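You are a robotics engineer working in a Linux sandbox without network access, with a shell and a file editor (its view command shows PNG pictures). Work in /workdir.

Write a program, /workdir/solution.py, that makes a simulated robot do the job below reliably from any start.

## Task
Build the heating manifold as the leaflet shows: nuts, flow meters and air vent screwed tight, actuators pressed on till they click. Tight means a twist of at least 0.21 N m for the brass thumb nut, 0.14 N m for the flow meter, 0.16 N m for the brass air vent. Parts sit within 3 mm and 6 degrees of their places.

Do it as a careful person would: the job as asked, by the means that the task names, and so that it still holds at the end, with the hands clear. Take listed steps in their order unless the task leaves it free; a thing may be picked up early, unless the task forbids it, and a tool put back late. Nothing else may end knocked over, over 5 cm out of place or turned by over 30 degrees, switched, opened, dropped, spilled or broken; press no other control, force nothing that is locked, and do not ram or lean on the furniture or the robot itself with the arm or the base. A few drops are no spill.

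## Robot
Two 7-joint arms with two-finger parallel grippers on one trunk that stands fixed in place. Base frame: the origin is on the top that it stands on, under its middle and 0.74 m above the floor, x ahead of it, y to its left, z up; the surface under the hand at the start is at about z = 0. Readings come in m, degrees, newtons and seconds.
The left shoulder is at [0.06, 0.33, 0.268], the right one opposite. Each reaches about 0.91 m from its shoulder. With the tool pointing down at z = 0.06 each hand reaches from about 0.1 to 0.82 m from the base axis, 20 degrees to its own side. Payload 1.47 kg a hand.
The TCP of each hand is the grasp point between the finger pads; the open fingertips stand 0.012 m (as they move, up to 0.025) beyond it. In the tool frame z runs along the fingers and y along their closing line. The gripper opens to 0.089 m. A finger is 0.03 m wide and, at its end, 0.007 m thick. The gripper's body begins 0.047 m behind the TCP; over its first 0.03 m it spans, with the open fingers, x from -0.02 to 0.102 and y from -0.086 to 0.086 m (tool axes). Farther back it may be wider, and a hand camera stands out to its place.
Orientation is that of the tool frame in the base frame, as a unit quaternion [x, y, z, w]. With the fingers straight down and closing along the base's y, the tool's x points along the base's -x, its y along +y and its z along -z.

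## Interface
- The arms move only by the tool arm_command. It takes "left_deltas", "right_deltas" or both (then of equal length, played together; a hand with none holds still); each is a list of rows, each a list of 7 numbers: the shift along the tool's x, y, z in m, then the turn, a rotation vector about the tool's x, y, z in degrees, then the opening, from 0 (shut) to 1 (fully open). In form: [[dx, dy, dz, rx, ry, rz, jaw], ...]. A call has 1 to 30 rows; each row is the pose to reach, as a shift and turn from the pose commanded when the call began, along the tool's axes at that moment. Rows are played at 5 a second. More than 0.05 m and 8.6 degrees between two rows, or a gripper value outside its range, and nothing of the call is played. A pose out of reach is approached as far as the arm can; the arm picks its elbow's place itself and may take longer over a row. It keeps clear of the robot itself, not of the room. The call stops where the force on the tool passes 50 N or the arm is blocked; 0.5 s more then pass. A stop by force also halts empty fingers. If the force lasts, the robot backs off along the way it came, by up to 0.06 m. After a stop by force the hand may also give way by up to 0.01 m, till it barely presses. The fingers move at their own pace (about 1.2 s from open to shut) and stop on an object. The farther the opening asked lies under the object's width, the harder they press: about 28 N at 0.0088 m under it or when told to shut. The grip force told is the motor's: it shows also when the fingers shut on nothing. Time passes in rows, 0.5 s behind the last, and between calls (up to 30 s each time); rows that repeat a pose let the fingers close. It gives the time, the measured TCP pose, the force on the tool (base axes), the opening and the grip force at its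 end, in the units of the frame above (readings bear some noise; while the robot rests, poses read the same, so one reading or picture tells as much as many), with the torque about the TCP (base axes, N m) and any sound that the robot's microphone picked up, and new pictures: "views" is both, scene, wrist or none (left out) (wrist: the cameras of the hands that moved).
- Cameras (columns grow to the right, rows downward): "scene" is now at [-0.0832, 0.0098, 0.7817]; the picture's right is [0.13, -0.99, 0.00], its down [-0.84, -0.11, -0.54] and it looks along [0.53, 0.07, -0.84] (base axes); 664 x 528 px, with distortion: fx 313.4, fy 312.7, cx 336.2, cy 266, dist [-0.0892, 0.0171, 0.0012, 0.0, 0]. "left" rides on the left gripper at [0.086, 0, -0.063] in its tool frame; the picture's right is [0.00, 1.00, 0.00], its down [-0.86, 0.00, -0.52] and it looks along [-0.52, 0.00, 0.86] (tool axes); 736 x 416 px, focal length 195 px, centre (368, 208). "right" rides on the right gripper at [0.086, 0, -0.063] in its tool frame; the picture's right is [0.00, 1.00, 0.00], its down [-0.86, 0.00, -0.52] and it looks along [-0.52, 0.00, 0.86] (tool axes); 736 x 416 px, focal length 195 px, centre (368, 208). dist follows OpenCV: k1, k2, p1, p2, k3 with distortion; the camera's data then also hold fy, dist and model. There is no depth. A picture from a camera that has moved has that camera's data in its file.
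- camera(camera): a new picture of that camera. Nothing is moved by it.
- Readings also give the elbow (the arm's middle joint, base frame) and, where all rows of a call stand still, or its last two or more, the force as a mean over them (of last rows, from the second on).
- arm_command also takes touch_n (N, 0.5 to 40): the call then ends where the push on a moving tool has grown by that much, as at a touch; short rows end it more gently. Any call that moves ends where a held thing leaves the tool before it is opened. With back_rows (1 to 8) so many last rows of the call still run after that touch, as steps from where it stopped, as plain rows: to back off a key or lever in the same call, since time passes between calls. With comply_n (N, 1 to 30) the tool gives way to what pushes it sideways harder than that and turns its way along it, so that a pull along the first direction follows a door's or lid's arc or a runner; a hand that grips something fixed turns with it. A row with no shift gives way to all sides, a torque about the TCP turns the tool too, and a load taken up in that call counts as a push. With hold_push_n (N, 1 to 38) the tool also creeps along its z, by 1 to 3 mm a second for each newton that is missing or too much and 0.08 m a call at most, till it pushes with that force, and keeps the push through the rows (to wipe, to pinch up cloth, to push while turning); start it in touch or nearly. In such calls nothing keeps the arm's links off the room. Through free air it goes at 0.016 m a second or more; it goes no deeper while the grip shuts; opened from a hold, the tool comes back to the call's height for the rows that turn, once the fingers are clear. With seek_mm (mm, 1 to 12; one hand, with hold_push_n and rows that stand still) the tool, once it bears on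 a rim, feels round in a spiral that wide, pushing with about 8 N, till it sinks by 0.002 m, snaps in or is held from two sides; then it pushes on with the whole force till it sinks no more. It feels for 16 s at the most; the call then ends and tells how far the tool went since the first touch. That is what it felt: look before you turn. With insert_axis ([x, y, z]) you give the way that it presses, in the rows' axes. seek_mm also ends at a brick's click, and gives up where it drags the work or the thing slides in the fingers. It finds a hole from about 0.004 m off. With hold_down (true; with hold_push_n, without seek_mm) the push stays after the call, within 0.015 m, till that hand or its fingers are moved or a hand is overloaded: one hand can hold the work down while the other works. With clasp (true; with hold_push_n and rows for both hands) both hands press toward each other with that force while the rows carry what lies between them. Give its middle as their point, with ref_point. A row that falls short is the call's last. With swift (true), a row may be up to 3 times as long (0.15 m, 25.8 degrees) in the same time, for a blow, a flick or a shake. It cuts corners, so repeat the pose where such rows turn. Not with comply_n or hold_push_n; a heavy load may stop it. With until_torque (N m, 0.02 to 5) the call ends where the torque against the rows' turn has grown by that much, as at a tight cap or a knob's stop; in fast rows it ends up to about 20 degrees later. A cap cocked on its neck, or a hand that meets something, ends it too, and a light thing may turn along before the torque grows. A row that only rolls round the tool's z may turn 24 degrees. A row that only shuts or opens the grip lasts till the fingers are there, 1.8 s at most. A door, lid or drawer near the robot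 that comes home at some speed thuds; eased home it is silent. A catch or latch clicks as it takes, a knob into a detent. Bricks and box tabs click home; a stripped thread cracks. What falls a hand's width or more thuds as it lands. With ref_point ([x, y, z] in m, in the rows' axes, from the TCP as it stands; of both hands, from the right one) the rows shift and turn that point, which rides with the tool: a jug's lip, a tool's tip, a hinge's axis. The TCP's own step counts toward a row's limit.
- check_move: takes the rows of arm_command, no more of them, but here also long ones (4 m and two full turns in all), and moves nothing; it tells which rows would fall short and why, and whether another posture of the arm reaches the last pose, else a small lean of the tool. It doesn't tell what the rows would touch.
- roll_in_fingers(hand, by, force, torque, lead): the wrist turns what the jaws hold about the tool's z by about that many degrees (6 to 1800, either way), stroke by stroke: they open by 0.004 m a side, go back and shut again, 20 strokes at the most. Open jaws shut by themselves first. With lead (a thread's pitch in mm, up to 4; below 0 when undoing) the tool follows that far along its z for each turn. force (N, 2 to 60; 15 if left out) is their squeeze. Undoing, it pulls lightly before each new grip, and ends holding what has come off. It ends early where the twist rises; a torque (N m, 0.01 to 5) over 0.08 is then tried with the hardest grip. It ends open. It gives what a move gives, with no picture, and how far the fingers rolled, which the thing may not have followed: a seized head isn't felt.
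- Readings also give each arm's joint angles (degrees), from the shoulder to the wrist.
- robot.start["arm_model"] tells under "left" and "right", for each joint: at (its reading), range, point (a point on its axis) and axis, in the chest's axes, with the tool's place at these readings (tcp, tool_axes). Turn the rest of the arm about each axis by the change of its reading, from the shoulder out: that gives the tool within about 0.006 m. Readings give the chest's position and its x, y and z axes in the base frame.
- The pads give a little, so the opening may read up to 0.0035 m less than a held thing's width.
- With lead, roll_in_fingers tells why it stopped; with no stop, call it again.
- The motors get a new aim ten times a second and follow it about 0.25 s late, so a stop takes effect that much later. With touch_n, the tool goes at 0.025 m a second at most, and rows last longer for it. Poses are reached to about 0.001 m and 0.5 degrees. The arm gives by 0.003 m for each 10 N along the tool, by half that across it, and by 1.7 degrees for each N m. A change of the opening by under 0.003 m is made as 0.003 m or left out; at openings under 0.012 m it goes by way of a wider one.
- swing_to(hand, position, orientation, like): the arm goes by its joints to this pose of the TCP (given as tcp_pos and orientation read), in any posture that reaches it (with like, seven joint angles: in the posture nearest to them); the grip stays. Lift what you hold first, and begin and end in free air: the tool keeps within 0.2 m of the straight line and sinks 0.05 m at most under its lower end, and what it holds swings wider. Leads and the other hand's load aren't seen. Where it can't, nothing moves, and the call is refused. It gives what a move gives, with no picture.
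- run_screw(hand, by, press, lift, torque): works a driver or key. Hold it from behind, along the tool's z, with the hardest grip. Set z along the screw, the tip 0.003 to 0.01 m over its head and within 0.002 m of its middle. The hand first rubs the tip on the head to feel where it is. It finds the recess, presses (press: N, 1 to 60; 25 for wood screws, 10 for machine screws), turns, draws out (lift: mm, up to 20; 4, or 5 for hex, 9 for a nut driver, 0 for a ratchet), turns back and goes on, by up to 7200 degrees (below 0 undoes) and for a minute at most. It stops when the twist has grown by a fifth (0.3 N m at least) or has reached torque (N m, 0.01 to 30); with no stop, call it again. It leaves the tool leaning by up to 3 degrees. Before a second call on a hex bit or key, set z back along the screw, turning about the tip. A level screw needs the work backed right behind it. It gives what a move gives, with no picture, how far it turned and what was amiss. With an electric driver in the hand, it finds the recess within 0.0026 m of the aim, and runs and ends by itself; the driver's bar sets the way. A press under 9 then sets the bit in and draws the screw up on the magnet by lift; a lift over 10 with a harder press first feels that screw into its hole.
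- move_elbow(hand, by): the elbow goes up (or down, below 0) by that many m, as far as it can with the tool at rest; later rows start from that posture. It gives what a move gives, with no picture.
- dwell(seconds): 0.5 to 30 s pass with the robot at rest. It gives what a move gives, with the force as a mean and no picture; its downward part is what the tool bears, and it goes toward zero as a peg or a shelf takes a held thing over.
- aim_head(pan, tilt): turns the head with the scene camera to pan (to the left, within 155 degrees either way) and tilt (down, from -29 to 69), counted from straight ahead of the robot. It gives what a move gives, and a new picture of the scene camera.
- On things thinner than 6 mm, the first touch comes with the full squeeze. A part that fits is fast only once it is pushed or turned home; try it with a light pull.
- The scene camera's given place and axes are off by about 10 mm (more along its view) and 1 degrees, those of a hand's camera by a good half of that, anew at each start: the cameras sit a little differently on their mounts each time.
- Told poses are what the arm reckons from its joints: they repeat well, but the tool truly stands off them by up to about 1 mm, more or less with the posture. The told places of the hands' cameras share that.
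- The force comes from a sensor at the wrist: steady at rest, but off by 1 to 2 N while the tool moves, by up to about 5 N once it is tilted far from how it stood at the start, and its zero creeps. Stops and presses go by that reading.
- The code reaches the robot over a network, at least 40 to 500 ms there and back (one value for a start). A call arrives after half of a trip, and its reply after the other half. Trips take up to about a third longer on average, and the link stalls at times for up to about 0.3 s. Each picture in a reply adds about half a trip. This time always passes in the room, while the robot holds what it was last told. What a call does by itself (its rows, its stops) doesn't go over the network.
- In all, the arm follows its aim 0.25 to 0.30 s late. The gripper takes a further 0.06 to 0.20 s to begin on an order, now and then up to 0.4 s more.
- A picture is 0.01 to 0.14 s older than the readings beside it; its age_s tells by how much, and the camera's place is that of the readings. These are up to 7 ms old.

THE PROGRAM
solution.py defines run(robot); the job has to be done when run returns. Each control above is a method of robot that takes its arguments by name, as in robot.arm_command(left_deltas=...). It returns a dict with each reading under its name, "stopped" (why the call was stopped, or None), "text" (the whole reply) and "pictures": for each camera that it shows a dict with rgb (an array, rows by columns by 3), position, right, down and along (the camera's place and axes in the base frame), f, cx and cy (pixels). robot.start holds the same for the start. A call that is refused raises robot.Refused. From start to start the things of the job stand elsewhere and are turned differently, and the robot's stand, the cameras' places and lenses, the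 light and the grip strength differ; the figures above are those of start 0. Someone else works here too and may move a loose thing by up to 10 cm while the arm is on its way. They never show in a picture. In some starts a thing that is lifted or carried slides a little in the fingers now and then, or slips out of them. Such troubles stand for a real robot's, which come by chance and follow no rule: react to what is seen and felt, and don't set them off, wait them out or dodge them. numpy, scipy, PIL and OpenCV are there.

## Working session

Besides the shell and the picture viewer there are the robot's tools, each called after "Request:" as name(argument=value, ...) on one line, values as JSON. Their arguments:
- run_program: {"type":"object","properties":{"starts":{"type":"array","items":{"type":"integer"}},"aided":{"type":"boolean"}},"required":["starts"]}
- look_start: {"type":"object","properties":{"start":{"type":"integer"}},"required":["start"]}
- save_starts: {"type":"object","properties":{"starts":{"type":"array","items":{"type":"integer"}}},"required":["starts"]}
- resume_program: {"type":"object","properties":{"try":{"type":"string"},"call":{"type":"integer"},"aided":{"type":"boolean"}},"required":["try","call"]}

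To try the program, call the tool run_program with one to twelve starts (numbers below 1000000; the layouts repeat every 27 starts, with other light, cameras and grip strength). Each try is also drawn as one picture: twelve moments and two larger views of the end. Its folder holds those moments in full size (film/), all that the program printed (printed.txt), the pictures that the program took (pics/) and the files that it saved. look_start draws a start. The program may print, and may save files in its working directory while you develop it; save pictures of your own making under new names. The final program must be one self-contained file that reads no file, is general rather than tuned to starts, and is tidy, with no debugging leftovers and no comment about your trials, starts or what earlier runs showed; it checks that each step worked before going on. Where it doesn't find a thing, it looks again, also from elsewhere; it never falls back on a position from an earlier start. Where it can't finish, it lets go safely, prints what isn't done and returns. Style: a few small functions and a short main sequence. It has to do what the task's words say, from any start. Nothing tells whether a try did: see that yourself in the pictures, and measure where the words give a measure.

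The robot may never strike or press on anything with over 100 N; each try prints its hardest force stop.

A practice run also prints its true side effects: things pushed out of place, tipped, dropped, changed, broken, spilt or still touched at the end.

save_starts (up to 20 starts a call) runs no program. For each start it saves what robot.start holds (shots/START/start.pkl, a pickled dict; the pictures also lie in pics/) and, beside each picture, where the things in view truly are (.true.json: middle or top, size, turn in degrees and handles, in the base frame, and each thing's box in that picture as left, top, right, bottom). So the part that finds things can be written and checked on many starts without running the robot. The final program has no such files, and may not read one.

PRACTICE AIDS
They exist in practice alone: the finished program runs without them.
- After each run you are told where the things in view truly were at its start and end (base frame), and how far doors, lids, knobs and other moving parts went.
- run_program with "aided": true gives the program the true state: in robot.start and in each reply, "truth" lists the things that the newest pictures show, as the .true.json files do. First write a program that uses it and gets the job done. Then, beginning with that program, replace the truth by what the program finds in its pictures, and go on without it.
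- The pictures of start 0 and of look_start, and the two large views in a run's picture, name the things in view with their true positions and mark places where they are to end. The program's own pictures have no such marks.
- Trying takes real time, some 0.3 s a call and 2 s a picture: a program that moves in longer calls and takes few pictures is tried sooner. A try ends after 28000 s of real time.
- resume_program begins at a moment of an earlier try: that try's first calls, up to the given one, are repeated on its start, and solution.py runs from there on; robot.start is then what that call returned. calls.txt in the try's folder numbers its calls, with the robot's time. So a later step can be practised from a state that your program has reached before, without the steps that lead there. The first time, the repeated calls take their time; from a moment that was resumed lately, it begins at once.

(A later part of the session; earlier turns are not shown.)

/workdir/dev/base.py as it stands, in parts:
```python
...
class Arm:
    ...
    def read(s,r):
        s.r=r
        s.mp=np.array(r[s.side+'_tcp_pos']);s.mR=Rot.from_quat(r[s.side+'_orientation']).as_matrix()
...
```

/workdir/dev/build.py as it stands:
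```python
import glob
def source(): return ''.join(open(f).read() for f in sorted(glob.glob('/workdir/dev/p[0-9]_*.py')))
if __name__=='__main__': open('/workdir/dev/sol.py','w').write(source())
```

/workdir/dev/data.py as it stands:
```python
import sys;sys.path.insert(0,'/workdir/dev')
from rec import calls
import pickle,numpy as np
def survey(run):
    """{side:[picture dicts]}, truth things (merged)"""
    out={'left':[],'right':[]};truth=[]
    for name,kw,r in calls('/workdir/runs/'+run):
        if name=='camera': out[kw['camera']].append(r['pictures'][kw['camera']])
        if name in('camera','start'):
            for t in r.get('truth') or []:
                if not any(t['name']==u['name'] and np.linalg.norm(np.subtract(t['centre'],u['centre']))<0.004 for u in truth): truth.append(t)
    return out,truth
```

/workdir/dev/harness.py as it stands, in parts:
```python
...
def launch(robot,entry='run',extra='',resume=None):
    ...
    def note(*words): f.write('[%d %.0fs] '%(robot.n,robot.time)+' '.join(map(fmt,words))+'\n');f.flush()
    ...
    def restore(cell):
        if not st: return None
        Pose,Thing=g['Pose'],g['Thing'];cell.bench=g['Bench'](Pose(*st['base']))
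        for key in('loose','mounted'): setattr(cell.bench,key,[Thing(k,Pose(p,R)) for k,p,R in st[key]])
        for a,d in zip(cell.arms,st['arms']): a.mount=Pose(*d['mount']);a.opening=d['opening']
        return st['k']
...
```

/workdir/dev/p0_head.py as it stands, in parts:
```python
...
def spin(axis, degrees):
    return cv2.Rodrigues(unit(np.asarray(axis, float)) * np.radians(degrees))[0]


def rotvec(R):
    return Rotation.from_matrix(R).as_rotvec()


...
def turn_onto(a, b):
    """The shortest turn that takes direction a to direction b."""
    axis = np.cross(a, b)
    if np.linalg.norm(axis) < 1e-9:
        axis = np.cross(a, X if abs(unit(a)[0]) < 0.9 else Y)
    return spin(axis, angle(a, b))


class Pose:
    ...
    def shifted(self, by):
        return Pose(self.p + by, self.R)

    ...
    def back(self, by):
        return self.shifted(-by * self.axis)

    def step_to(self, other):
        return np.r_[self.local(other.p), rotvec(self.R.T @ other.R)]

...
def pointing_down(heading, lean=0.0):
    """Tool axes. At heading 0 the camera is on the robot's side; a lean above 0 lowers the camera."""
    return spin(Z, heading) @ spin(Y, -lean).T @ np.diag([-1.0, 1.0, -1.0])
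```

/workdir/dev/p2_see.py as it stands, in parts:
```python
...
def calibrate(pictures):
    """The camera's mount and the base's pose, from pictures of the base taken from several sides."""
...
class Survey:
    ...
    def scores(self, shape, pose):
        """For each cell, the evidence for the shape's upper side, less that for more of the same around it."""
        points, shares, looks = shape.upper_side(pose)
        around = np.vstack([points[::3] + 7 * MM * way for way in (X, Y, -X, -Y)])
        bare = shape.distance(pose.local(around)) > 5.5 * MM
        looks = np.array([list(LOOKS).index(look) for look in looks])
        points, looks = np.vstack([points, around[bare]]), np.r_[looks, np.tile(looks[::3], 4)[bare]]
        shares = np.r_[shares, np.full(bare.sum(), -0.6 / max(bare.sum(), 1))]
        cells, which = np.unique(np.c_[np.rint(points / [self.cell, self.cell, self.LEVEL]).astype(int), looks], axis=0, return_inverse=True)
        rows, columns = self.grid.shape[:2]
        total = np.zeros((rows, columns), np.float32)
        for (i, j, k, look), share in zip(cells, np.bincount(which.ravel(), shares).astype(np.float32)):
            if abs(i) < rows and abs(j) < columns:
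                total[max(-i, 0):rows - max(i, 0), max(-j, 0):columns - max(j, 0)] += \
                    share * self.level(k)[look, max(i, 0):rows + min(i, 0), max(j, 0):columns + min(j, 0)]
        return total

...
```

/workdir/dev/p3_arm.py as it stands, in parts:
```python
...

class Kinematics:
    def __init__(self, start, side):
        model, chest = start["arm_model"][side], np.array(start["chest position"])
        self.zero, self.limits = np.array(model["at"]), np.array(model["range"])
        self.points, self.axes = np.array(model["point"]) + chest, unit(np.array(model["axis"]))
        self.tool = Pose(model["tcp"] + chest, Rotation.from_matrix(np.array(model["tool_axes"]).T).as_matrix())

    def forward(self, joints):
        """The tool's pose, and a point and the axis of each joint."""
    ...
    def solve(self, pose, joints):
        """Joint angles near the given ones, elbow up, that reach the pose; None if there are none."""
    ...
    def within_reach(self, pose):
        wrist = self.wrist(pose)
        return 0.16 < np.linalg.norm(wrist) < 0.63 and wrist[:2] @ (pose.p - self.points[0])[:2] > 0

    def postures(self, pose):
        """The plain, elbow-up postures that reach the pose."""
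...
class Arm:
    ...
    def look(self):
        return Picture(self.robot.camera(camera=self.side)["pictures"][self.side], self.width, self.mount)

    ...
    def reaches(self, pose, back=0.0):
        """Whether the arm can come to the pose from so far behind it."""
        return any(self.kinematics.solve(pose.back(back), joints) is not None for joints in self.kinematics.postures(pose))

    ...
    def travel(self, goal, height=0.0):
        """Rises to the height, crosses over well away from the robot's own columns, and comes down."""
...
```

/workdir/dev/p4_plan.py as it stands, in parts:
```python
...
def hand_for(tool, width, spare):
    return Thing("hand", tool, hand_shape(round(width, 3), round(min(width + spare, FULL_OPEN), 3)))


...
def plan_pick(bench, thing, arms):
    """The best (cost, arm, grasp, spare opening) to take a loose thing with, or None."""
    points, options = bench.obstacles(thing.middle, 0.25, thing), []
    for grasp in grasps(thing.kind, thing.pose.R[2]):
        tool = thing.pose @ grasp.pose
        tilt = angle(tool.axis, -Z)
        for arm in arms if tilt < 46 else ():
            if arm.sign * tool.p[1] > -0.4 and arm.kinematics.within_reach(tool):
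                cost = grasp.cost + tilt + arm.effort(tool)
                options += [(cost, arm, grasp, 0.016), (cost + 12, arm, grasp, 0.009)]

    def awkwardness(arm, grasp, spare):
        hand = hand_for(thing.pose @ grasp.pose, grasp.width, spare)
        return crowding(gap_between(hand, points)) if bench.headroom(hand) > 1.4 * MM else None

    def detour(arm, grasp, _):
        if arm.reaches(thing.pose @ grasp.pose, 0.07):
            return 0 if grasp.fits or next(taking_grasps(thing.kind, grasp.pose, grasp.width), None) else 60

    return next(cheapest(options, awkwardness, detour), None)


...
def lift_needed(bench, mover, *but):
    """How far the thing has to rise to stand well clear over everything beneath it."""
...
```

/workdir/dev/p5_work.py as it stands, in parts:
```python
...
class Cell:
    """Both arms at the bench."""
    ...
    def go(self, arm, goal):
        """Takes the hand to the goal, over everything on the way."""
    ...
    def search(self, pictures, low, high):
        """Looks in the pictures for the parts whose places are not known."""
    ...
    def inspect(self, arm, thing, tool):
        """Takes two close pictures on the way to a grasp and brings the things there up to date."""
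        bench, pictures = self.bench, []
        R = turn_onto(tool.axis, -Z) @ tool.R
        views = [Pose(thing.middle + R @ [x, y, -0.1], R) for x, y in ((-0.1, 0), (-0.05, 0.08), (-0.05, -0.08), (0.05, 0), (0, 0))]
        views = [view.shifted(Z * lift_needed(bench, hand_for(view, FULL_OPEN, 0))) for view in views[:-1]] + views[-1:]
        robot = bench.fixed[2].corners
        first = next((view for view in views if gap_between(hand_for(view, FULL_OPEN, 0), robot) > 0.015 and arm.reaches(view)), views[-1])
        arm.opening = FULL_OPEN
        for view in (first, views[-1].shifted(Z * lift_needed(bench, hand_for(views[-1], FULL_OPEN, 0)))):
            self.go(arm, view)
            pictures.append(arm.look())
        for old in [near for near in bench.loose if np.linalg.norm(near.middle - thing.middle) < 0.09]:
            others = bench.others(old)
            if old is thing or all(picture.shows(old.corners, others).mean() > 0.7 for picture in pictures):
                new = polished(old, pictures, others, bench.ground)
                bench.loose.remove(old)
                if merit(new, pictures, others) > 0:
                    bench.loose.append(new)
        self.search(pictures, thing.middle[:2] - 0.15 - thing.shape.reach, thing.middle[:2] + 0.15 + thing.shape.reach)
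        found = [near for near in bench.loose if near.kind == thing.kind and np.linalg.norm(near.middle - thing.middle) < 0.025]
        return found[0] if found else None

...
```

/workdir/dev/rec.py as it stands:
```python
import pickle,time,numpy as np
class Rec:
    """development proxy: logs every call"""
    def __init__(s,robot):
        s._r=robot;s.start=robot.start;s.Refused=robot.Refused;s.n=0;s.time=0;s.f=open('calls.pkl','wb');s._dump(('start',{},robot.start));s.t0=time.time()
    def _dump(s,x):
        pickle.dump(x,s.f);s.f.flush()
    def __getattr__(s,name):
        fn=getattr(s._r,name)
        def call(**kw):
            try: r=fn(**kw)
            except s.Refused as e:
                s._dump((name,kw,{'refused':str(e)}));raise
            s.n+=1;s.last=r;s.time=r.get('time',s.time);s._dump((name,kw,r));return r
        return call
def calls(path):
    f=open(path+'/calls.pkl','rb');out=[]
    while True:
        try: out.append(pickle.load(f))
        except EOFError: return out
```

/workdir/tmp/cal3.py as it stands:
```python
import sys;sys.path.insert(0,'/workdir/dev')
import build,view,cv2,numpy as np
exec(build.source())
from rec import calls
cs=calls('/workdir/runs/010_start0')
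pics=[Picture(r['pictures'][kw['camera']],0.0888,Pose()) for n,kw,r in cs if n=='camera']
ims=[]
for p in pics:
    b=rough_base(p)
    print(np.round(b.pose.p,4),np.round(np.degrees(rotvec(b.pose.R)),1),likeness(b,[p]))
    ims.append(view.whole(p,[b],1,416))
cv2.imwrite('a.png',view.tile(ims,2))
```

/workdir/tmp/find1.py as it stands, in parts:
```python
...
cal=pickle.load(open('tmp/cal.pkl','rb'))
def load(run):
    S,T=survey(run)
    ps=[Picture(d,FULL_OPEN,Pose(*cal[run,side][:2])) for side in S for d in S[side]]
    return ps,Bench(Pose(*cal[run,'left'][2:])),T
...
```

View /workdir/tmp/a.png

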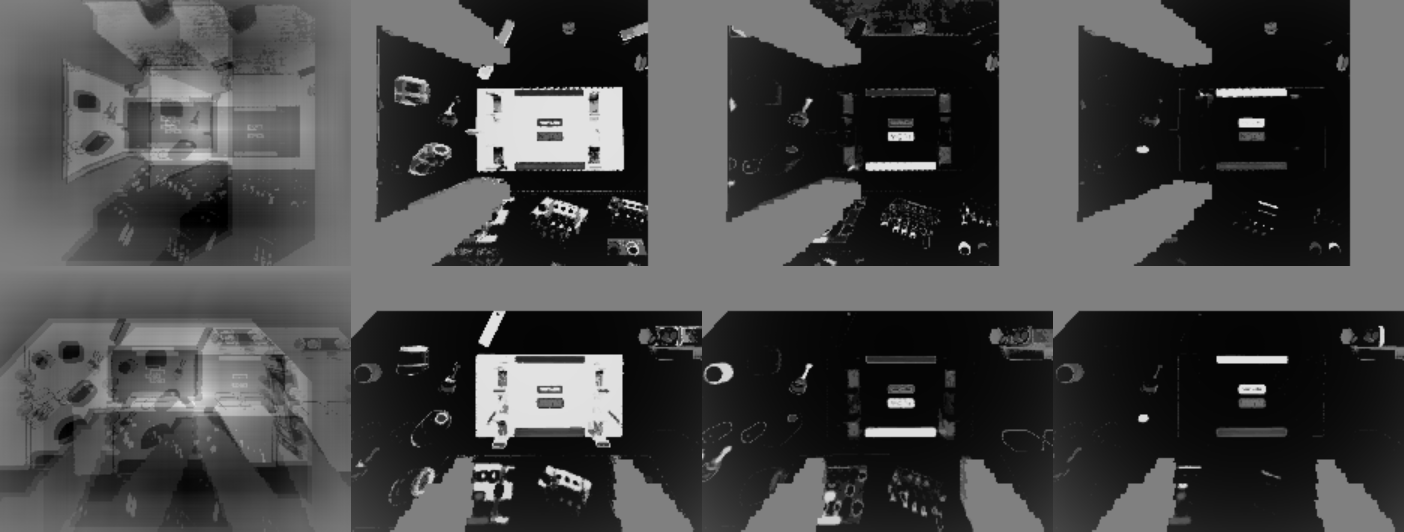

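```bash
cd /workdir/tmp; sed -i 's/around = np.vstack(\[points\[::3\] + 7 \* MM \* way for way in (X, Y, -X, -Y)\])/around = np.vstack([points[::3] + (5 * MM + 1.4 * shape.spacing) * way for way in (X, Y, -X, -Y)])/' ../dev/p2_see.py; cat >> cal3.py <<'EOF'
for k in (0,4):
    m,b,miss=calibrate(pics[k:k+4]);print(m.p*1000,np.degrees(rotvec(m.R)),b.p,np.degrees(rotvec(b.R)),miss)
EOF
python3 cal3.py; cat find1.py; for r in 009_start3 009_start6; do python3 find1.py $r > f_$r.txt 2>&1 & done; wait; cat f_009_start3.txt f_009_start6.txt
```

```text
[0.4154 0.0497 0.0071] [ 0.1 -0.   0.5] (array([1.61798364]), array([0.67615183]))
[0.4077 0.0363 0.0064] [-0.1 -0.2  0.5] (array([1.51048074]), array([0.47417656]))
[0.4028 0.0507 0.0045] [-0.5 -0.1  0.5] (array([1.63752613]), array([0.68266787]))
[0.4083 0.056  0.0049] [-0.7  0.3  0.5] (array([1.62887518]), array([0.67768398]))
[0.4105 0.0466 0.0061] [-0.7  0.3 -0.3] (array([1.61480947]), array([0.69104082]))
[0.4109 0.0512 0.0056] [-0.7 -0.6 -0.1] (array([1.62885655]), array([0.66835705]))
[0.4077 0.0529 0.0052] [ 0.5 -0.3 -0.1] (array([1.68470025]), array([0.66522428]))
[0.4048 0.0497 0.0055] [ 0.4  0.9 -0.1] (array([1.6364378]), array([0.6502153]))
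[  2.01629468  -3.31265174 -10.92474965] [-0.17379857 -0.33756215  0.14929339] [0.40789979 0.05016278 0.01499186] [-1.79024558e-04 -9.66867934e-05  2.49359642e-01] 0.34383627150522456
[ 0.48100797  0.26178043 -9.43753276] [-0.40460785  0.56936616  0.21160261] [0.40768772 0.04983337 0.0150004 ] [-1.17076912e-04  2.38836817e-05 -1.54761112e-01] 0.3185206912188444
import sys,time;sys.path.insert(0,'dev')
import build;exec(build.source())
from data import *;from view import *
cal=pickle.load(open('tmp/cal.pkl','rb'))
def load(run):
    S,T=survey(run)
    ps=[Picture(d,FULL_OPEN,Pose(*cal[run,side][:2])) for side in S for d in S[side]]
    return ps,Bench(Pose(*cal[run,'left'][2:])),T
NAMES={'red flow bar':'red bar','blue return bar':'blue bar','clamp strap':'strap','red lock collar':'collar','brass thumb nut':'nut','flow meter':'meter','brass air vent':'vent','white actuator':'actuator'}
def report(bench,ps,T,full=False):
    print('missing',bench.missing());used=[]
    for t in bench.loose:
        tr=[u for u in T if NAMES.get(u['name'],u['name'])==t.kind];u=min(tr,key=lambda u:np.linalg.norm(u['centre']-t.middle)) if tr else None
        oth=bench.others(t);e=np.linalg.norm(t.middle-u['centre']) if u else 1;dt=abs(angle(t.pose.axis,Z)-u['tilt']) if u else 0
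        if full or e>0.003 or dt>6: print('  %-17s'%t.kind,np.round(t.middle*1000).astype(int),'tilt %3d'%angle(t.pose.axis,Z),'col %.2f edge %.2f'%tuple(np.ravel(likeness(t,best_views(t,ps,oth),oth))),*( ('err',np.round((t.middle-u['centre'])*1000,1),u['tilt']) if u else ()))
if __name__=='__main__':
  for run in sys.argv[1:]:
    ps,bench,T=load(run)
    t0=time.time();c=Cell.__new__(Cell);c.bench=bench;c.arms=[]
    c.search(ps,bench.low,bench.high);print(run,round(time.time()-t0,1));report(bench,ps,T)
    pickle.dump([(t.kind,t.pose.p,t.pose.R) for t in bench.loose],open('tmp/found_%s.pkl'%run,'wb'))
Traceback (most recent call last):
  File "/workdir/tmp/find1.py", line 2, in <module>
    import build;exec(build.source())
    ^^^^^^^^^^^^
ModuleNotFoundError: No module named 'build'
Traceback (most recent call last):
  File "/workdir/tmp/find1.py", line 2, in <module>
    import build;exec(build.source())
    ^^^^^^^^^^^^
ModuleNotFoundError: No module named 'build'
```

```bash
cd /workdir; python3 -c "
import pickle,numpy as np
for k,v in pickle.load(open('tmp/cal.pkl','rb')).items(): print(k,np.round(v[0]*1000,1))"; for r in 009_start3 009_start6; do python3 tmp/find1.py $r > tmp/f_$r.txt 2>&1 & done; wait; cat tmp/f_009_start3.txt tmp/f_009_start6.txt
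```

```text
('009_start3', 'left') [-2.9 -4.3  2.9]
('009_start3', 'right') [8.6 4.9 3.1]
('009_start5', 'left') [-4.1 -6.2 -5.7]
('009_start5', 'right') [ 3.5 -1.9 -2. ]
('009_start6', 'left') [ -8.7   2.7 -10.3]
('009_start6', 'right') [ 1.9  0.1 -1.2]
('009_start15', 'left') [-3.1  1.5  3.6]
('009_start15', 'right') [ 2.1 -2.9 -2.4]
009_start3 22.2
missing {}
  actuator          [ 409 -278   30] tilt  89 col 1.87 edge 0.50 err [  -3.7 -140.1    0. ] 90
  actuator          [ 408 -425   20] tilt 119 col 1.00 edge 0.21 err [  -5.1 -286.8   -9.8] 90
009_start6 20.9
missing {}
  actuator          [ 548 -427   30] tilt  89 col 1.89 edge 0.59 err [-1.8 -2.5 -0.1] 90
  actuator          [ 547 -367   30] tilt  90 col 1.87 edge 0.49 err [-0.2 -3.2  0.1] 90
```

Request:
run_program(starts=[0], aided=true)

```text
start 0: the program ran to its end; ended at 303 s after 122 calls; force stops 0; side effects: none; picture: runs/011_start0/film.png
truly, at the start (base frame, m): red flow bar middle [0.485, 0.441, 0.047], turned 11.0 degrees; blue return bar middle [0.286, 0.373, 0.047], turned 90.0 degrees; clamp strap middle [0.199, 0.256, 0.012], turned -159.0 degrees; clamp strap middle [0.245, -0.055, 0.014], turned 65.0 degrees; red lock collar middle [0.194, -0.279, 0.011], turned -122.0 degrees; red lock collar middle [0.417, -0.375, 0.016], turned 8.0 degrees; red lock collar middle [0.534, -0.372, 0.016], turned -156.0 degrees; red thermometer middle [0.358, -0.29, 0.025], turned -60.0 degrees; blue thermometer middle [0.313, -0.394, 0.012], turned 174.0 degrees; brass thumb nut middle [0.195, 0.089, 0.009], turned -163.0 degrees; brass thumb nut middle [0.209, -0.198, 0.016], turned -128.0 degrees; flow meter middle [0.531, -0.31, 0.02], turned -157.0 degrees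; flow meter middle [0.365, -0.143, 0.02], turned -143.0 degrees; flow meter middle [0.464, -0.362, 0.02], turned 99.0 degrees; brass air vent middle [0.248, -0.394, 0.02], turned -60.0 degrees; white actuator middle [0.334, -0.208, 0.03], turned 87.0 degrees
truly, at the end (base frame, m): red flow bar middle [0.454, 0.05, 0.061], turned -90.0 degrees; blue return bar middle [0.364, 0.05, 0.061], turned -90.0 degrees; clamp strap middle [0.407, -0.039, 0.08], turned 90.0 degrees; clamp strap middle [0.407, 0.139, 0.08], turned 91.0 degrees; red lock collar middle [0.194, -0.279, 0.011], turned -122.0 degrees; red thermometer middle [0.358, -0.29, 0.025], turned -60.0 degrees; blue thermometer middle [0.313, -0.394, 0.012], turned 174.0 degrees; brass thumb nut middle [0.195, 0.089, 0.009], turned -163.0 degrees; brass thumb nut middle [0.209, -0.198, 0.016], turned -128.0 degrees; flow meter middle [0.365, -0.143, 0.02], turned -143.0 degrees; brass air vent middle [0.248, -0.394, 0.02], turned -60.0 degrees; white actuator middle [0.334, -0.208, 0.03], turned 87.0 degrees; white actuator middle [0.462, -0.174, 0.03], turned 46.0 degrees; manifold bracket plate middle [0.408, 0.05, 0.057], turned -90.0 degrees; green kitting board middle [0.473, 0.05, 0.018], turned -90.0 degrees
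~~~~~~~^^^^^^^^^^^^^^^^^^^^^^^^^^^^^^^^^^^^^^^^^^^^^^^^^^^^^^
  File "src.py", line 865, in travel
    self.follow(legs(self.aim, up, first) + path + legs(last, over, goal))
    ~~~~~~~~~~~^^^^^^^^^^^^^^^^^^^^^^^^^^^^^^^^^^^^^^^^^^^^^^^^^^^^^^^^^^^
  File "src.py", line 813, in follow
    raise Trouble(f"the {self.side} arm was held up: {why}")
sol.Trouble: the left arm was held up: it fell short

calls 122 sim 303 real 403 cpu 26
```

```bash
cd /workdir; cut -c1-600 runs/011_start0/notes.txt; tail -8 runs/011_start0/calls.txt | cut -c1-300
```

```text
[12 29s] left base [0.408, 0.05, 0.015] 0.425 miss 0.322
[24 61s] right base [0.408, 0.05, 0.015] 0.00207 miss 0.344
[26 67s] survey 0.27 0.27 out of the right arm's reach
[41 105s] survey 0.27 0.27 out of the left arm's reach
[50 127s] found [('red bar', [485.0, 442.0, 47.0]), ('blue bar', [287.0, 373.0, 46.0]), ('strap', [244.0, -55.0, 16.0]), ('actuator', [572.0, -211.0, 29.0]), ('actuator', [334.0, -208.0, 30.0]), ('strap', [198.0, 256.0, 10.0]), ('actuator', [463.0, -174.0, 30.0]), ('red thermometer', [358.0, -290.0, 25.0]), ('collar', [417.0, -374.0, 15.0]), ('collar', [534.0, -371.0, 16.0]), ('blue thermometer', [312.0, -393.0, 11.0]), ('collar', [194.0, -280.0, 9.0]), ('nut', [194.0, 89.0, 7.0]), ('meter', [464.0, -363.0, 20.0]), ('vent', [248.0, -393.0, 17.0]), ('meter', [367.0, -143.0, 20.0]), ('nut', [210
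[50 127s] === step 0
[54 152s] take blue bar left [0.286, 0.374, 0.047] lean 0.014 tool 0.014 cost -4
[60 163s] hold blue bar moved [-0.36, -0.01, 2.69] turned 1.9 [1.7, 0.43]
[62 170s] hold blue bar moved [-0.185, 0.107, -0.499] turned 0.775 [1.63, 0.36]
[62 170s] support [0.692, 0.765, 0.178]
[64 175s] bears at -1.64 [0.1, 0.1, -4.8]
[67 179s] refit blue bar [363.9, 49.2, 60.5] [0.997, -0.426, -0.021] [1.63, 0.49]
[67 179s] === step 1
[71 186s] take red bar left [0.486, 0.442, 0.047] lean 0.00436 tool 0.00436 cost -4
[77 196s] hold red bar moved [0.39, -0.05, 1.47] turned 2.11 [1.55, 0.35]
[79 202s] hold red bar moved [-0.12, 0.311, -0.219] turned 0.35 [1.7, 0.39]
[79 202s] support [0.267, 0.44, 0.032]
[81 208s] bears at -0.886 [-0.1, 0.4, -4.9]
[84 211s] refit red bar [453.9, 49.3, 60.5] [1.06, -0.73, 0.04] [1.63, 0.47]
[84 211s] === step 2
[89 226s] take strap right [0.245, -0.056, 0.017] lean 0.00441 tool 0.00441 cost -11
[95 237s] hold strap moved [0.36, 0.68, 2.32] turned 3.28 [1.75, 0.58]
[97 241s] hold strap moved [-0.142, 0.138, 0.304] turned 0.314 [1.9, 0.61]
[97 241s] support [0.601, -0.347, 0.029]
[99 246s] bears at -0.391 [-0.1, -0.4, 0.1]
[101 249s] === step 3
[105 255s] take strap right [0.198, 0.256, 0.011] lean 8.08 tool 8.08 cost 18
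[111 267s] hold strap moved [-0.503, 0.815, 0.286] turned 0.58 [1.72, 0.53]
[114 278s] hold strap moved [-0.485, 0.028, -0.068] turned 0.6 [1.85, 0.4]
[114 278s] support [-0.162, 0.522, 0.019]
[116 283s] bears at -0.149 [0.1, -0.1, 0.5]
[118 286s] === step 4
[122 303s] EXC Traceback (most recent call last): |   File "/workdir/dev/harness.py", line 31, in launch |     try: g[entry](robot) |          ~~~~~~~~^^^^^^^ |   File "src.py", line 1349, in run |     step() |     ~~~~^^ |   File "src.py", line 1340, in <lambda> |     steps += [lambda y=y: screw_on(cell, "nut", base @ Pose([0, y * MM, 0.0725]), 0.03, 0.3, cell.bench.fixed[0]) for y in (STUD, -STUD)] |                           ~~~~~~~~^^^^^^^^^^^^^^^^^^^^^^^^^^^^^^^^^^^^^^^^^^^^^^^^^^^^^^^^^^^^^^^^^^^^^^^^^^^^^^^ |   File "src.py", line 1304, in screw_on |     arm = cell.fetch(kind) |   File 
115 279.5 s arm_command
116 282.9 s arm_command
117 284.3 s arm_command
118 286.2 s arm_command
119 293.4 s arm_command
120 294.8 s arm_command
121 301.6 s arm_command
122 302.7 s arm_command
```

View /workdir/runs/011_start0/film.png

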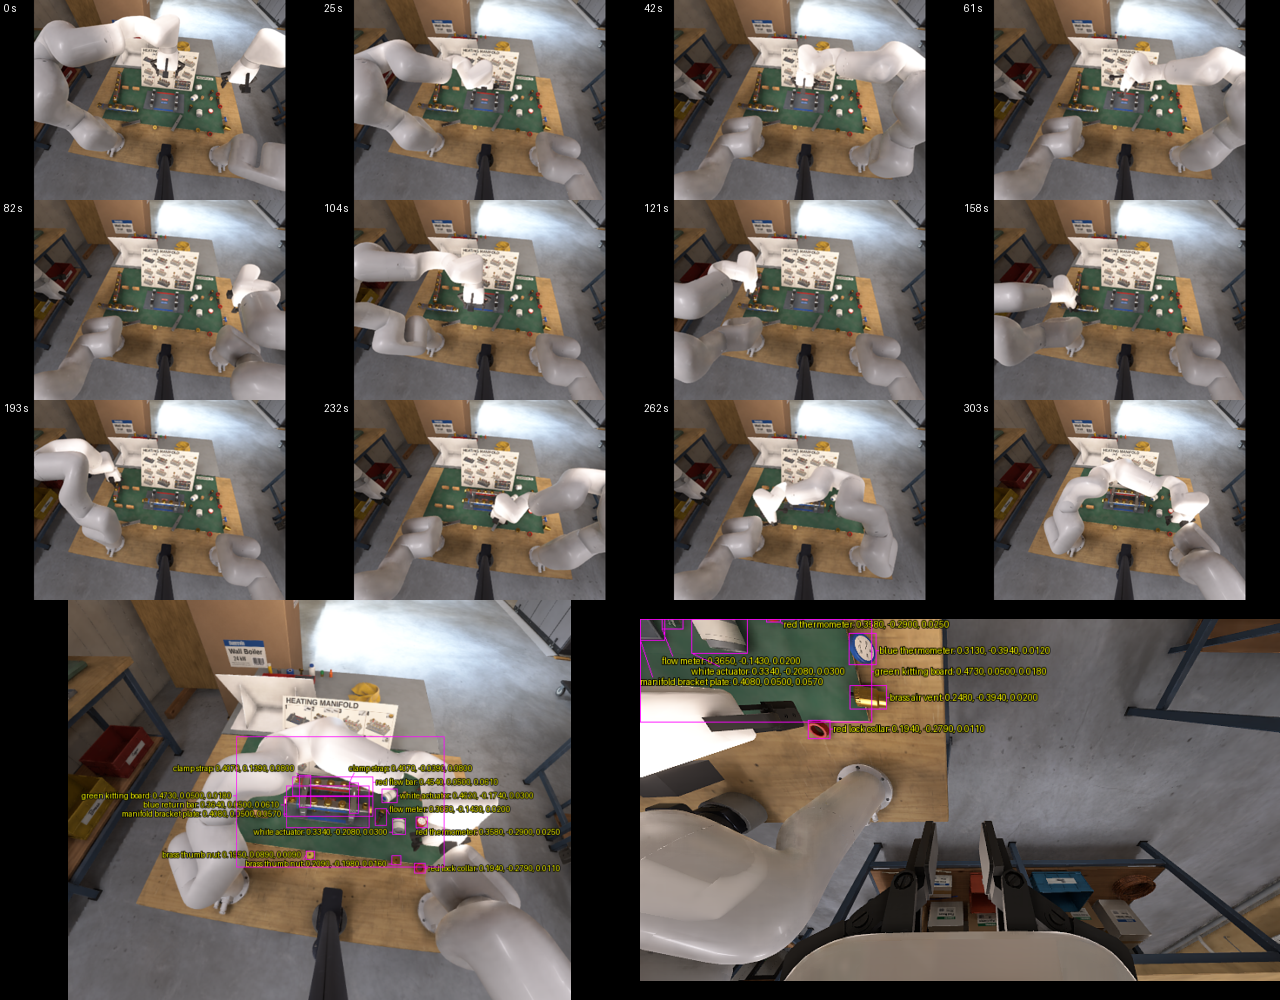

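```bash
cd /workdir; cat > tmp/cl.py <<'EOF'
import sys;sys.path.insert(0,'/workdir/dev')
from rec import calls
import numpy as np
run,a,b=sys.argv[1],int(sys.argv[2]),int(sys.argv[3])
cs=calls('/workdir/runs/'+run)
off=int(open('/workdir/runs/'+run+'/notes.txt').read().split()[0][1:]) if False else 0
if len(sys.argv)>4: off=int(sys.argv[4])
for k in range(a-off,min(b-off+1,len(cs))):
    n,kw,r=cs[k]
    side='left' if ('left_deltas' in kw or kw.get('hand')=='left') else 'right'
    kk={x:(len(v) if 'deltas' in x else v) for x,v in kw.items()}
    if 'text' in r and 'time' in r:
        print(k+off,n,kk,'t',r['time'],r[side+'_tcp_pos'],'F',r[side+'_ft_force'],'w',r[side+'_grip_width'],'j',np.round(r[side+'_joint angles']).astype(int).tolist(),r['stopped'],'|',r['text'].split('head pan')[-1][15:].replace('\n',' ')[:300])
    else: print(k+off,n,kk,r.get('refused',''))
EOF
python3 tmp/cl.py 011_start0 118 122; python3 -c "
import sys;sys.path.insert(0,'dev')
from rec import calls
print(calls('runs/011_start0')[122][2]['text'])"
```

```text
118 arm_command {'right_deltas': 5} t 286.2 [0.3769, -0.0384, 0.1763] F [-0.1, -0.5, -0.4] w 0.0324 j [17, -4, 26, 130, 2, 54, -139] None | 7.6]
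119 arm_command {'right_deltas': 30} t 293.4 [0.23, -0.551, 0.2979] F [0.0, -0.3, -0.1] w 0.0324 j [-46, -40, -5, 139, -3, 81, -49] None | 7.6]
120 arm_command {'right_deltas': 3} t 294.8 [0.16, -0.551, 0.2986] F [-0.1, 0.0, -0.1] w 0.0324 j [-49, -49, -11, 144, -8, 85, -56] None | 7.6]
121 arm_command {'left_deltas': 30} t 301.6 [0.2311, -0.2791, 0.1153] F [0.4, 0.4, 0.2] w 0.0888 j [49, 44, 36, 81, -27, 64, 91] None | 7.6]
122 arm_command {'left_deltas': 3} t 302.7 [0.2269, -0.2799, 0.117] F [-0.1, 0.3, 0.3] w 0.0888 j [48, 44, 38, 81, -28, 65, 92] None | 7.6]
time: 302.7
left_tcp_pos: [0.2269, -0.2799, 0.117]
left_orientation: [1.0, 0.017, 0.001, -0.001]
left_ft_force: [-0.1, 0.3, 0.3]
left_torque: [-0.05, -0.02, 0.01]
left_grip_width: 0.0888
left_grasp_force: 0.1
left_joint angles: [48.0, 44.2, 38.1, 80.9, -28.5, 64.7, 92.3]
left_elbow: [0.1919, 0.1349, 0.449]
left hand out of reach, approached as far as the arm can: row 1 (row 1: the arm would meet the other arm; short by 0.03 m and 0.0 degrees)
right_tcp_pos: [0.1606, -0.5509, 0.2989]
right_orientation: [1.0, 0.0, 0.0, 0.0]
right_ft_force: [-0.2, -0.2, -0.2]
right_torque: [0.02, -0.03, 0.01]
right_grip_width: 0.0324
right_grasp_force: 0.1
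right_joint angles: [-49.1, -49.0, -10.9, 143.6, -8.2, 84.9, -55.6]
right_elbow: [-0.0701, -0.195, 0.4991]
left joints allow a turn about the tool's z of: [10.0, 0.0]
chest position: [-0.0002, 0.0, 0.2681]
chest axes: [[1.0, 0.0, 0.0], [0.0, 1.0, 0.0], [0.0, 0.0, 1.0]]
head pan, tilt: [7.3, 57.6]
```

```bash
cd /workdir
cat > solution.py <<'EOF'
import sys;sys.path.insert(0,'/workdir/dev')
import harness
EXTRA='''
def probe(robot):
    cell=Cell(robot);restore(cell)
    for arm in cell.arms:
      other=cell.other(arm);cell.use(arm);s=other.sign
      for home in (Pose([0.16,0.55*s,0.3],pointing_down(180)),Pose([0.0,0.62*s,0.3],pointing_down(180))):
        other.travel(home,0.3)
        note('home',other.side,other.joints)
        arm.travel(Pose([0.36,0.15*s,0.2],pointing_down(180)),0.25)
        for z,lean,head in ((0.02,0,180),(0.12,0,180),(0.02,0,90),(0.02,0,0),(0.02,20,180)):
          out=[]
          for az in (-90,-60,-30,0,25):
            d=np.array([np.cos(np.radians(az)),s*np.sin(np.radians(az)),0]);c=np.array([0.06,0.33*s,z])
            R=spin(np.cross(Z,d),lean)@pointing_down(head)
            poses=[Pose(arm.aim.p,pointing_down((180+head)/2))]+[Pose(c+d*r,R) for r in np.arange(0.28,0.05,-0.01)]
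            steps=[arm.aim.step_to(p) for p in poses]
            rows=[[*q[:3].tolist(),*np.degrees(q[3:]).tolist(),0.5] for q in steps]
            r=robot.check_move(**{arm.side+'_deltas':rows})
            note(arm.side,z,lean,head,az,r['text'][:260])
      other.travel(other.home,0.3)
'''
def run(robot): harness.launch(robot,'probe',EXTRA,resume=('011_start0',4))
EOF
python3 - <<'EOF'
import json,glob,numpy as np
for s in range(27):
    T={}
    for f in glob.glob('/workdir/shots/%d/pics/*.true.json'%s):
        d=json.load(open(f));d=d if isinstance(d,list) else d.get('things',d)
        for t in d:
            c=t.get('centre') or t.get('middle')
            if c and not any(w in t['name'] for w in('board','plate','leaflet')): T[t['name'],round(c[0],2),round(c[1],2)]=c
    out=[]
    for (n,_,_),c in T.items():
        r=min(np.hypot(c[0]-0.06,c[1]-y) for y in(-.33,.33));p=np.hypot(c[0],c[1])
        if r<0.19: out.append('%s(%d,%d)r%d'%(n.split()[-1],c[0]*1e3,c[1]*1e3,r*1e3))
        if p<0.16: out.append('%s(%d,%d)POST%d'%(n.split()[-1],c[0]*1e3,c[1]*1e3,p*1e3))
    print(s,len(T),*out)
EOF
```

```text
0 16 strap(199,256)r157 collar(194,-279)r143
1 16 actuator(190,-248)r153
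2 16 collar(192,-309)r133
3 16 collar(169,-339)r109 nut(231,351)r172 nut(227,-302)r169 vent(35,-94)POST100
4 16 strap(147,-21)POST148 collar(160,-285)r109 thermometer(151,-221)r141
5 16 collar(201,-287)r147 meter(218,-364)r161
6 16
7 16 collar(208,-396)r162 nut(221,331)r161 meter(217,-299)r160
8 16 collar(215,-261)r169 nut(196,268)r149 meter(198,-380)r146
9 16 collar(203,-229)r175 vent(121,58)POST134
10 16 collar(216,-275)r165 nut(198,298)r141
11 16 strap(146,186)r167 nut(174,-201)r172 meter(248,-346)r188
12 16 collar(200,-358)r142 meter(194,-295)r138 vent(91,-196)r137
13 16 meter(198,-284)r145
14 16 thermometer(162,-352)r104 nut(206,243)r169 meter(226,-246)r186
15 16 nut(217,293)r161 meter(158,-258)r121
16 16 strap(173,196)r175 nut(230,-259)r184
17 16 meter(219,-336)r159
18 16 strap(168,368)r114 meter(204,-307)r145 meter(152,-221)r142
19 16 strap(203,-215)r183 meter(197,-356)r139
20 16 strap(153,193)r165 meter(178,-218)r162 meter(147,-164)r187
21 16 nut(195,-300)r138
22 16 thermometer(215,-224)r187 meter(203,-374)r149
23 16 strap(194,-333)r134
24 16 collar(159,-14)POST159 collar(165,-298)r109 thermometer(201,-395)r155 nut(177,207)r169
25 16 strap(154,15)POST154 collar(193,-259)r150 nut(187,294)r132 meter(164,-177)r185 meter(190,-414)r154 actuator(190,-322)r130
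26 16 strap(143,31)POST146 collar(201,-240)r167 collar(149,-245)r123 collar(167,-439)r152 thermometer(163,-360)r107
```

Request:
resume_program(try="011_start0", call=118, aided=true)

```text
start 0: the program ran to its end; ended at 379 s after 119 calls; force stops 0; side effects: none; picture: runs/012_start0/film.png
truly, at the start (base frame, m): red flow bar middle [0.485, 0.441, 0.047], turned 11.0 degrees; blue return bar middle [0.286, 0.373, 0.047], turned 90.0 degrees; clamp strap middle [0.199, 0.256, 0.012], turned -159.0 degrees; clamp strap middle [0.245, -0.055, 0.014], turned 65.0 degrees; red lock collar middle [0.194, -0.279, 0.011], turned -122.0 degrees; red lock collar middle [0.417, -0.375, 0.016], turned 8.0 degrees; red lock collar middle [0.534, -0.372, 0.016], turned -156.0 degrees; red thermometer middle [0.358, -0.29, 0.025], turned -60.0 degrees; blue thermometer middle [0.313, -0.394, 0.012], turned 174.0 degrees; brass thumb nut middle [0.195, 0.089, 0.009], turned -163.0 degrees; brass thumb nut middle [0.209, -0.198, 0.016], turned -128.0 degrees; flow meter middle [0.531, -0.31, 0.02], turned -157.0 degrees; flow meter middle [0.365, -0.143, 0.02], turned -143.0 degrees; flow meter middle [0.464, -0.362, 0.02], turned 99.0 degrees; brass air vent middle [0.248, -0.394, 0.02], turned -60.0 degrees; white actuator middle [0.334, -0.208, 0.03], turned 87.0 degrees
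truly, at the end (base frame, m): red flow bar middle [0.454, 0.05, 0.061], turned -90.0 degrees; blue return bar middle [0.364, 0.05, 0.061], turned -90.0 degrees; clamp strap middle [0.407, -0.039, 0.08], turned 90.0 degrees; clamp strap middle [0.407, 0.139, 0.08], turned 91.0 degrees; red lock collar middle [0.194, -0.279, 0.011], turned -122.0 degrees; red lock collar middle [0.417, -0.375, 0.016], turned 8.0 degrees; red lock collar middle [0.534, -0.372, 0.016], turned -156.0 degrees; red thermometer middle [0.358, -0.29, 0.025], turned -60.0 degrees; blue thermometer middle [0.313, -0.394, 0.012], turned 174.0 degrees; brass thumb nut middle [0.195, 0.089, 0.009], turned -163.0 degrees; brass thumb nut middle [0.209, -0.198, 0.016], turned -128.0 degrees; flow meter middle [0.531, -0.31, 0.02], turned -157.0 degrees; flow meter middle [0.365, -0.143, 0.02], turned -143.0 degrees; flow meter middle [0.464, -0.362, 0.02], turned 99.0 degrees; brass air vent middle [0.248, -0.394, 0.02], turned -60.0 degrees; white actuator middle [0.334, -0.208, 0.03], turned 87.0 degrees
calls 237 sim 379 real 164 cpu 1
```

```bash
cd /workdir; head -5 runs/012_start0/notes.txt; python3 - <<'EOF'
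import re
for l in open('/workdir/runs/012_start0/notes.txt'):
    w=l.split()
    if w[2]=='home': print(l.strip());continue
    m=re.search(r'row (\d+): ([^;]*);',l)
    print(*w[2:7],'r=%d'%(280-10*(int(m[1])-2)) if m else l[40:100],m[2][-18:] if m else '',end=' | ' if w[6]!='25' else '\n')
EOF
```

```text
[123 299s] home right [-49.5, -48.7, -10.7, 143.2, -7.9, 85.3, -55.7]
[125 305s] left 0.02 0 180 -90 left hand would fall short: row 2, 3, 11, 12, 13, 14, 15, 16, 17, 18, 19, 20, 21, 22, 23, 24, 25 (row 2: the arm would meet the robot's body; short by 0.007 m and 0.0 degrees; no clear posture reaches the last pose from here)
[126 305s] left 0.02 0 180 -60 left hand would fall short: row 12, 13, 14, 15, 16, 17, 18, 19, 20, 21, 22, 23, 24, 25 (row 12: the arm would meet the other arm; short by 0.005 m and 0.0 degrees; no clear posture reaches the last pose from here)
[127 305s] left 0.02 0 180 -30 left hand would fall short: row 13, 14, 15, 16, 17, 18, 19, 20, 21, 22, 23, 24, 25 (row 13: the arm would meet the other arm; short by 0.005 m and 0.0 degrees; no clear posture reaches the last pose from here)
[128 305s] left 0.02 0 180 0 left hand would fall short: row 15, 16, 17, 18, 19, 20, 21, 22, 23, 24, 25 (row 15: the arm would meet the other arm; short by 0.01 m and 0.0 degrees; no clear posture reaches the last pose from here)
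[123 299s] home right [-49.5, -48.7, -10.7, 143.2, -7.9, 85.3, -55.7]
left 0.02 0 180 -90 r=280 t the robot's body | left 0.02 0 180 -60 r=180 meet the other arm | left 0.02 0 180 -30 r=170 meet the other arm | left 0.02 0 180 0 r=150 meet the other arm | left 0.02 0 180 25 r=280 e arm is stretched
left 0.12 0 180 -90 r=200 meet the other arm | left 0.12 0 180 -60 r=190 meet the other arm | left 0.12 0 180 -30 r=180 meet the other arm | left 0.12 0 180 0 r=140 meet the other arm | left 0.12 0 180 25 r=280 e arm is stretched
left 0.02 0 90 -90 r=280 t the robot's body | left 0.02 0 90 -60 r=180 meet the other arm | left 0.02 0 90 -30 r=170 meet the other arm | left 0.02 0 90 0 r=160 meet the other arm | left 0.02 0 90 25 r=280 e arm is stretched
left 0.02 0 0 -90 r=280 t the robot's body | left 0.02 0 0 -60 r=280 t the robot's body | left 0.02 0 0 -30 r=280 t the robot's body | left 0.02 0 0 0 r=280 s at the shoulder) | left 0.02 0 0 25 r=280 e arm is stretched
left 0.02 20 180 -90 r=280 t the robot's body | left 0.02 20 180 -60 r=110 t the robot's body | left 0.02 20 180 -30 r=100 t the robot's body | left 0.02 20 180 0 r=280 e arm is stretched | left 0.02 20 180 25 r=280 e arm is stretched
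[150 317s] home right [-60.6, -43.2, -29.1, 136.2, -19.7, 83.5, -80.3]
left 0.02 0 180 -90 r=280 t the robot's body | left 0.02 0 180 -60 r=170 meet the other arm | left 0.02 0 180 -30 r=170 meet the other arm | left 0.02 0 180 0 r=160 meet the other arm | left 0.02 0 180 25 r=280 e arm is stretched
left 0.12 0 180 -90 r=190 meet the other arm | left 0.12 0 180 -60 r=190 meet the other arm | left 0.12 0 180 -30 r=180 meet the other arm | left 0.12 0 180 0 r=160 meet the other arm | left 0.12 0 180 25 r=280 e arm is stretched
left 0.02 0 90 -90 r=280 t the robot's body | left 0.02 0 90 -60 r=170 meet the other arm | left 0.02 0 90 -30 r=170 meet the other arm | left 0.02 0 90 0 r=170 meet the other arm | left 0.02 0 90 25 r=280 e arm is stretched
left 0.02 0 0 -90 r=280 t the robot's body | left 0.02 0 0 -60 r=280 t the robot's body | left 0.02 0 0 -30 r=280 t the robot's body | left 0.02 0 0 0 r=280 s at the shoulder) | left 0.02 0 0 25 r=280 e arm is stretched
left 0.02 20 180 -90 r=280 t the robot's body | left 0.02 20 180 -60 r=110 t the robot's body | left 0.02 20 180 -30 r=100 t the robot's body | left 0.02 20 180 0 r=280 e arm is stretched | left 0.02 20 180 25 r=280 e arm is stretched
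[179 338s] home left [-16.3, -58.6, -29.5, 141.9, -24.9, 92.7, -34.1]
right 0.02 0 180 -90 r=280 t the robot's body | right 0.02 0 180 -60 r=170 meet the other arm | right 0.02 0 180 -30 r=150 meet the other arm | right 0.02 0 180 0 r=150 meet the other arm | right 0.02 0 180 25 r=280 e arm is stretched
right 0.12 0 180 -90 r=210 t the robot's body | right 0.12 0 180 -60 r=170 meet the other arm | right 0.12 0 180 -30 r=140 meet the other arm | right 0.12 0 180 0 r=120 meet the other arm | right 0.12 0 180 25 r=280 e arm is stretched
right 0.02 0 90 -90 r=280 t the robot's body | right 0.02 0 90 -60 r=160 meet the other arm | right 0.02 0 90 -30 r=150 meet the other arm | right 0.02 0 90 0 r=160 meet the other arm | right 0.02 0 90 25 r=280 e arm is stretched
right 0.02 0 0 -90 r=280 t the robot's body | right 0.02 0 0 -60 r=170 meet the other arm | right 0.02 0 0 -30 r=150 meet the other arm | right 0.02 0 0 0 r=180 t the robot's body | right 0.02 0 0 25 r=280 e arm is stretched
right 0.02 20 180 -90 r=280 t the robot's body | right 0.02 20 180 -60 r=110 t the robot's body | right 0.02 20 180 -30 r=100 t the robot's body | right 0.02 20 180 0 r=280 e arm is stretched | right 0.02 20 180 25 r=280 e arm is stretched
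[206 357s] home left [-28.7, -62.1, -43.7, 133.7, -38.0, 97.9, -59.0]
right 0.02 0 180 -90 r=280 t the robot's body | right 0.02 0 180 -60 r=170 meet the other arm | right 0.02 0 180 -30 r=150 meet the other arm | right 0.02 0 180 0 r=120 meet the other arm | right 0.02 0 180 25 r=280 e arm is stretched
right 0.12 0 180 -90 r=200 meet the other arm | right 0.12 0 180 -60 r=170 meet the other arm | right 0.12 0 180 -30 r=160 meet the other arm | right 0.12 0 180 0 r=120 meet the other arm | right 0.12 0 180 25 r=280 e arm is stretched
right 0.02 0 90 -90 r=280 t the robot's body | right 0.02 0 90 -60 r=170 meet the other arm | right 0.02 0 90 -30 r=160 meet the other arm | right 0.02 0 90 0 r=170 meet the other arm | right 0.02 0 90 25 r=280 e arm is stretched
right 0.02 0 0 -90 r=280 t the robot's body | right 0.02 0 0 -60 r=280 t the robot's body | right 0.02 0 0 -30 r=280 t the robot's body | right 0.02 0 0 0 r=280 s at the shoulder) | right 0.02 0 0 25 r=280 s at the shoulder)
right 0.02 20 180 -90 r=280 t the robot's body | right 0.02 20 180 -60 r=110 t the robot's body | right 0.02 20 180 -30 r=100 t the robot's body | right 0.02 20 180 0 r=280 e arm is stretched | right 0.02 20 180 25 r=280 e arm is stretched
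```

```bash
cd /workdir; python3 - <<'EOF'
import re
p='dev/p3_arm.py';s=open(p).read()
s=s.replace('''class Kinematics:''','''def clear_of_robot(tool):
    """Whether hand, camera and wrist keep the distance that the robot wants from its post, columns and shoulders."""
    points = tool([[0, 0, -0.07], [0.08, 0, -0.07], [0, 0, -0.15], [0, 0, -0.25], [0, 0, -0.33]])
    post, *columns = np.linalg.norm(points[:, :2] - np.array([[[0, 0]], [[0.06, 0.33]], [[0.06, -0.33]]]), axis=-1)
    aside = np.min(columns, 0)
    return post.min() > 0.105 and aside.min() > 0.115 and np.hypot(aside, np.maximum(0.268 - points[:, 2], 0)).min() > 0.195


class Kinematics:''',1)
s=s.replace('''        return any(self.kinematics.solve(pose.back(back), joints) is not None for joints in self.kinematics.postures(pose))''','''        if not (clear_of_robot(pose) and clear_of_robot(pose.back(back))):
            return False
        return any(self.kinematics.solve(pose.back(back), joints) is not None for joints in self.kinematics.postures(pose))''')
open(p,'w').write(s)
p='dev/p4_plan.py';s=open(p).read()
s=s.replace("arm.kinematics.within_reach(tool):","arm.kinematics.within_reach(tool) and clear_of_robot(tool):")
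open(p,'w').write(s)
p='dev/p5_work.py';s=open(p).read()
old=s[s.index('        R = turn_onto(tool.axis, -Z) @ tool.R'):s.index('        for old in [near for near')]
new='''        arm.opening = FULL_OPEN
        for view in plan_views(bench, arm, thing, tool):
            self.go(arm, view)
            pictures.append(arm.look())
'''
s=s.replace(old,new)
open(p,'w').write(s)
open('dev/p4_plan.py','a').write('''

def plan_views(bench, arm, thing, tool):
    """Two tool poses to look at the thing from: one to a side of the way to the grasp, one on it."""
    upright = turn_onto(tool.axis, -Z) @ tool.R

    def first_reached(offsets):
        for R, (x, y) in itertools.product((upright, tool.R), offsets):
            view = Pose(thing.middle + R @ [x, y, -0.1], R)
            view = view.shifted(Z * lift_needed(bench, hand_for(view, FULL_OPEN, 0)))
            if arm.reaches(view):
                return [view]
        return []

    aside = first_reached([(-0.1, 0), (-0.05, 0.08), (-0.05, -0.08), (0.05, 0), (0, 0.05), (0, -0.05)])
    return aside + (first_reached([(0, 0)]) or [tool.back(0.07)])
''')
EOF
cat > tmp/mk.py <<'EOF'
"""mk.py [run step] [entry extra-file]: writes the dev wrapper solution.py"""
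import sys
a=sys.argv[1:]
res=',resume=(%r,%r)'%(a[0],a[1]) if a and a[0]!='-' else ''
ex=',%r,open(%r).read()'%(a[2],'/workdir/'+a[3]) if len(a)>2 else ''
open('/workdir/solution.py','w').write("import sys;sys.path.insert(0,'/workdir/dev')\nimport harness\ndef run(robot): harness.launch(robot%s%s)\n"%(ex,res))
EOF
python3 tmp/mk.py 011_start0 4; cat solution.py
```

```text
import sys;sys.path.insert(0,'/workdir/dev')
import harness
def run(robot): harness.launch(robot,resume=('011_start0','4'))
```

Request:
resume_program(try="011_start0", call=118, aided=true)

```text
start 0: the program ran to its end; ended at 369 s after 31 calls; force stops 0; side effects: mf board is still touched; picture: runs/013_start0/film.png
truly, at the start (base frame, m): red flow bar middle [0.485, 0.441, 0.047], turned 11.0 degrees; blue return bar middle [0.286, 0.373, 0.047], turned 90.0 degrees; clamp strap middle [0.199, 0.256, 0.012], turned -159.0 degrees; clamp strap middle [0.245, -0.055, 0.014], turned 65.0 degrees; red lock collar middle [0.194, -0.279, 0.011], turned -122.0 degrees; red lock collar middle [0.417, -0.375, 0.016], turned 8.0 degrees; red lock collar middle [0.534, -0.372, 0.016], turned -156.0 degrees; red thermometer middle [0.358, -0.29, 0.025], turned -60.0 degrees; blue thermometer middle [0.313, -0.394, 0.012], turned 174.0 degrees; brass thumb nut middle [0.195, 0.089, 0.009], turned -163.0 degrees; brass thumb nut middle [0.209, -0.198, 0.016], turned -128.0 degrees; flow meter middle [0.531, -0.31, 0.02], turned -157.0 degrees; flow meter middle [0.365, -0.143, 0.02], turned -143.0 degrees; flow meter middle [0.464, -0.362, 0.02], turned 99.0 degrees; brass air vent middle [0.248, -0.394, 0.02], turned -60.0 degrees; white actuator middle [0.334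, -0.208, 0.03], turned 87.0 degrees
truly, at the end (base frame, m): red flow bar middle [0.454, 0.05, 0.061], turned -90.0 degrees; blue return bar middle [0.364, 0.05, 0.061], turned -90.0 degrees; clamp strap middle [0.407, -0.039, 0.08], turned 90.0 degrees; clamp strap middle [0.407, 0.139, 0.08], turned 91.0 degrees; red lock collar middle [0.194, -0.279, 0.011], turned -122.0 degrees; red lock collar middle [0.417, -0.375, 0.016], turned 8.0 degrees; red lock collar middle [0.534, -0.372, 0.016], turned -156.0 degrees; red thermometer middle [0.358, -0.29, 0.025], turned -60.0 degrees; blue thermometer middle [0.313, -0.394, 0.012], turned 174.0 degrees; brass thumb nut middle [0.195, 0.089, 0.009], turned -163.0 degrees; flow meter middle [0.531, -0.31, 0.02], turned -157.0 degrees; flow meter middle [0.366, -0.143, 0.02], turned -143.0 degrees; flow meter middle [0.464, -0.362, 0.02], turned 99.0 degrees; brass air vent middle [0.248, -0.394, 0.02], turned -60.0 degrees; white actuator middle [0.334, -0.208, 0.03], turned 87.0 degrees; white actuator middle [0.462, -0.174, 0.03], turned 46.0 degrees
^^^^^^^^
  File "src.py", line 1325, in screw_on
    arm = cell.fetch(kind)
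  File "src.py", line 1261, in fetch
    arm = self.pick(kinds)
  File "src.py", line 1196, in pick
    self.take(thing, *plan[1:])
    ~~~~~~~~~^^^^^^^^^^^^^^^^^^
  File "src.py", line 1206, in take
    raise Trouble(f"the fingers met something above the {thing.kind}")
sol.Trouble: the fingers met something above the nut

calls 149 sim 369 real 142 cpu 2
```

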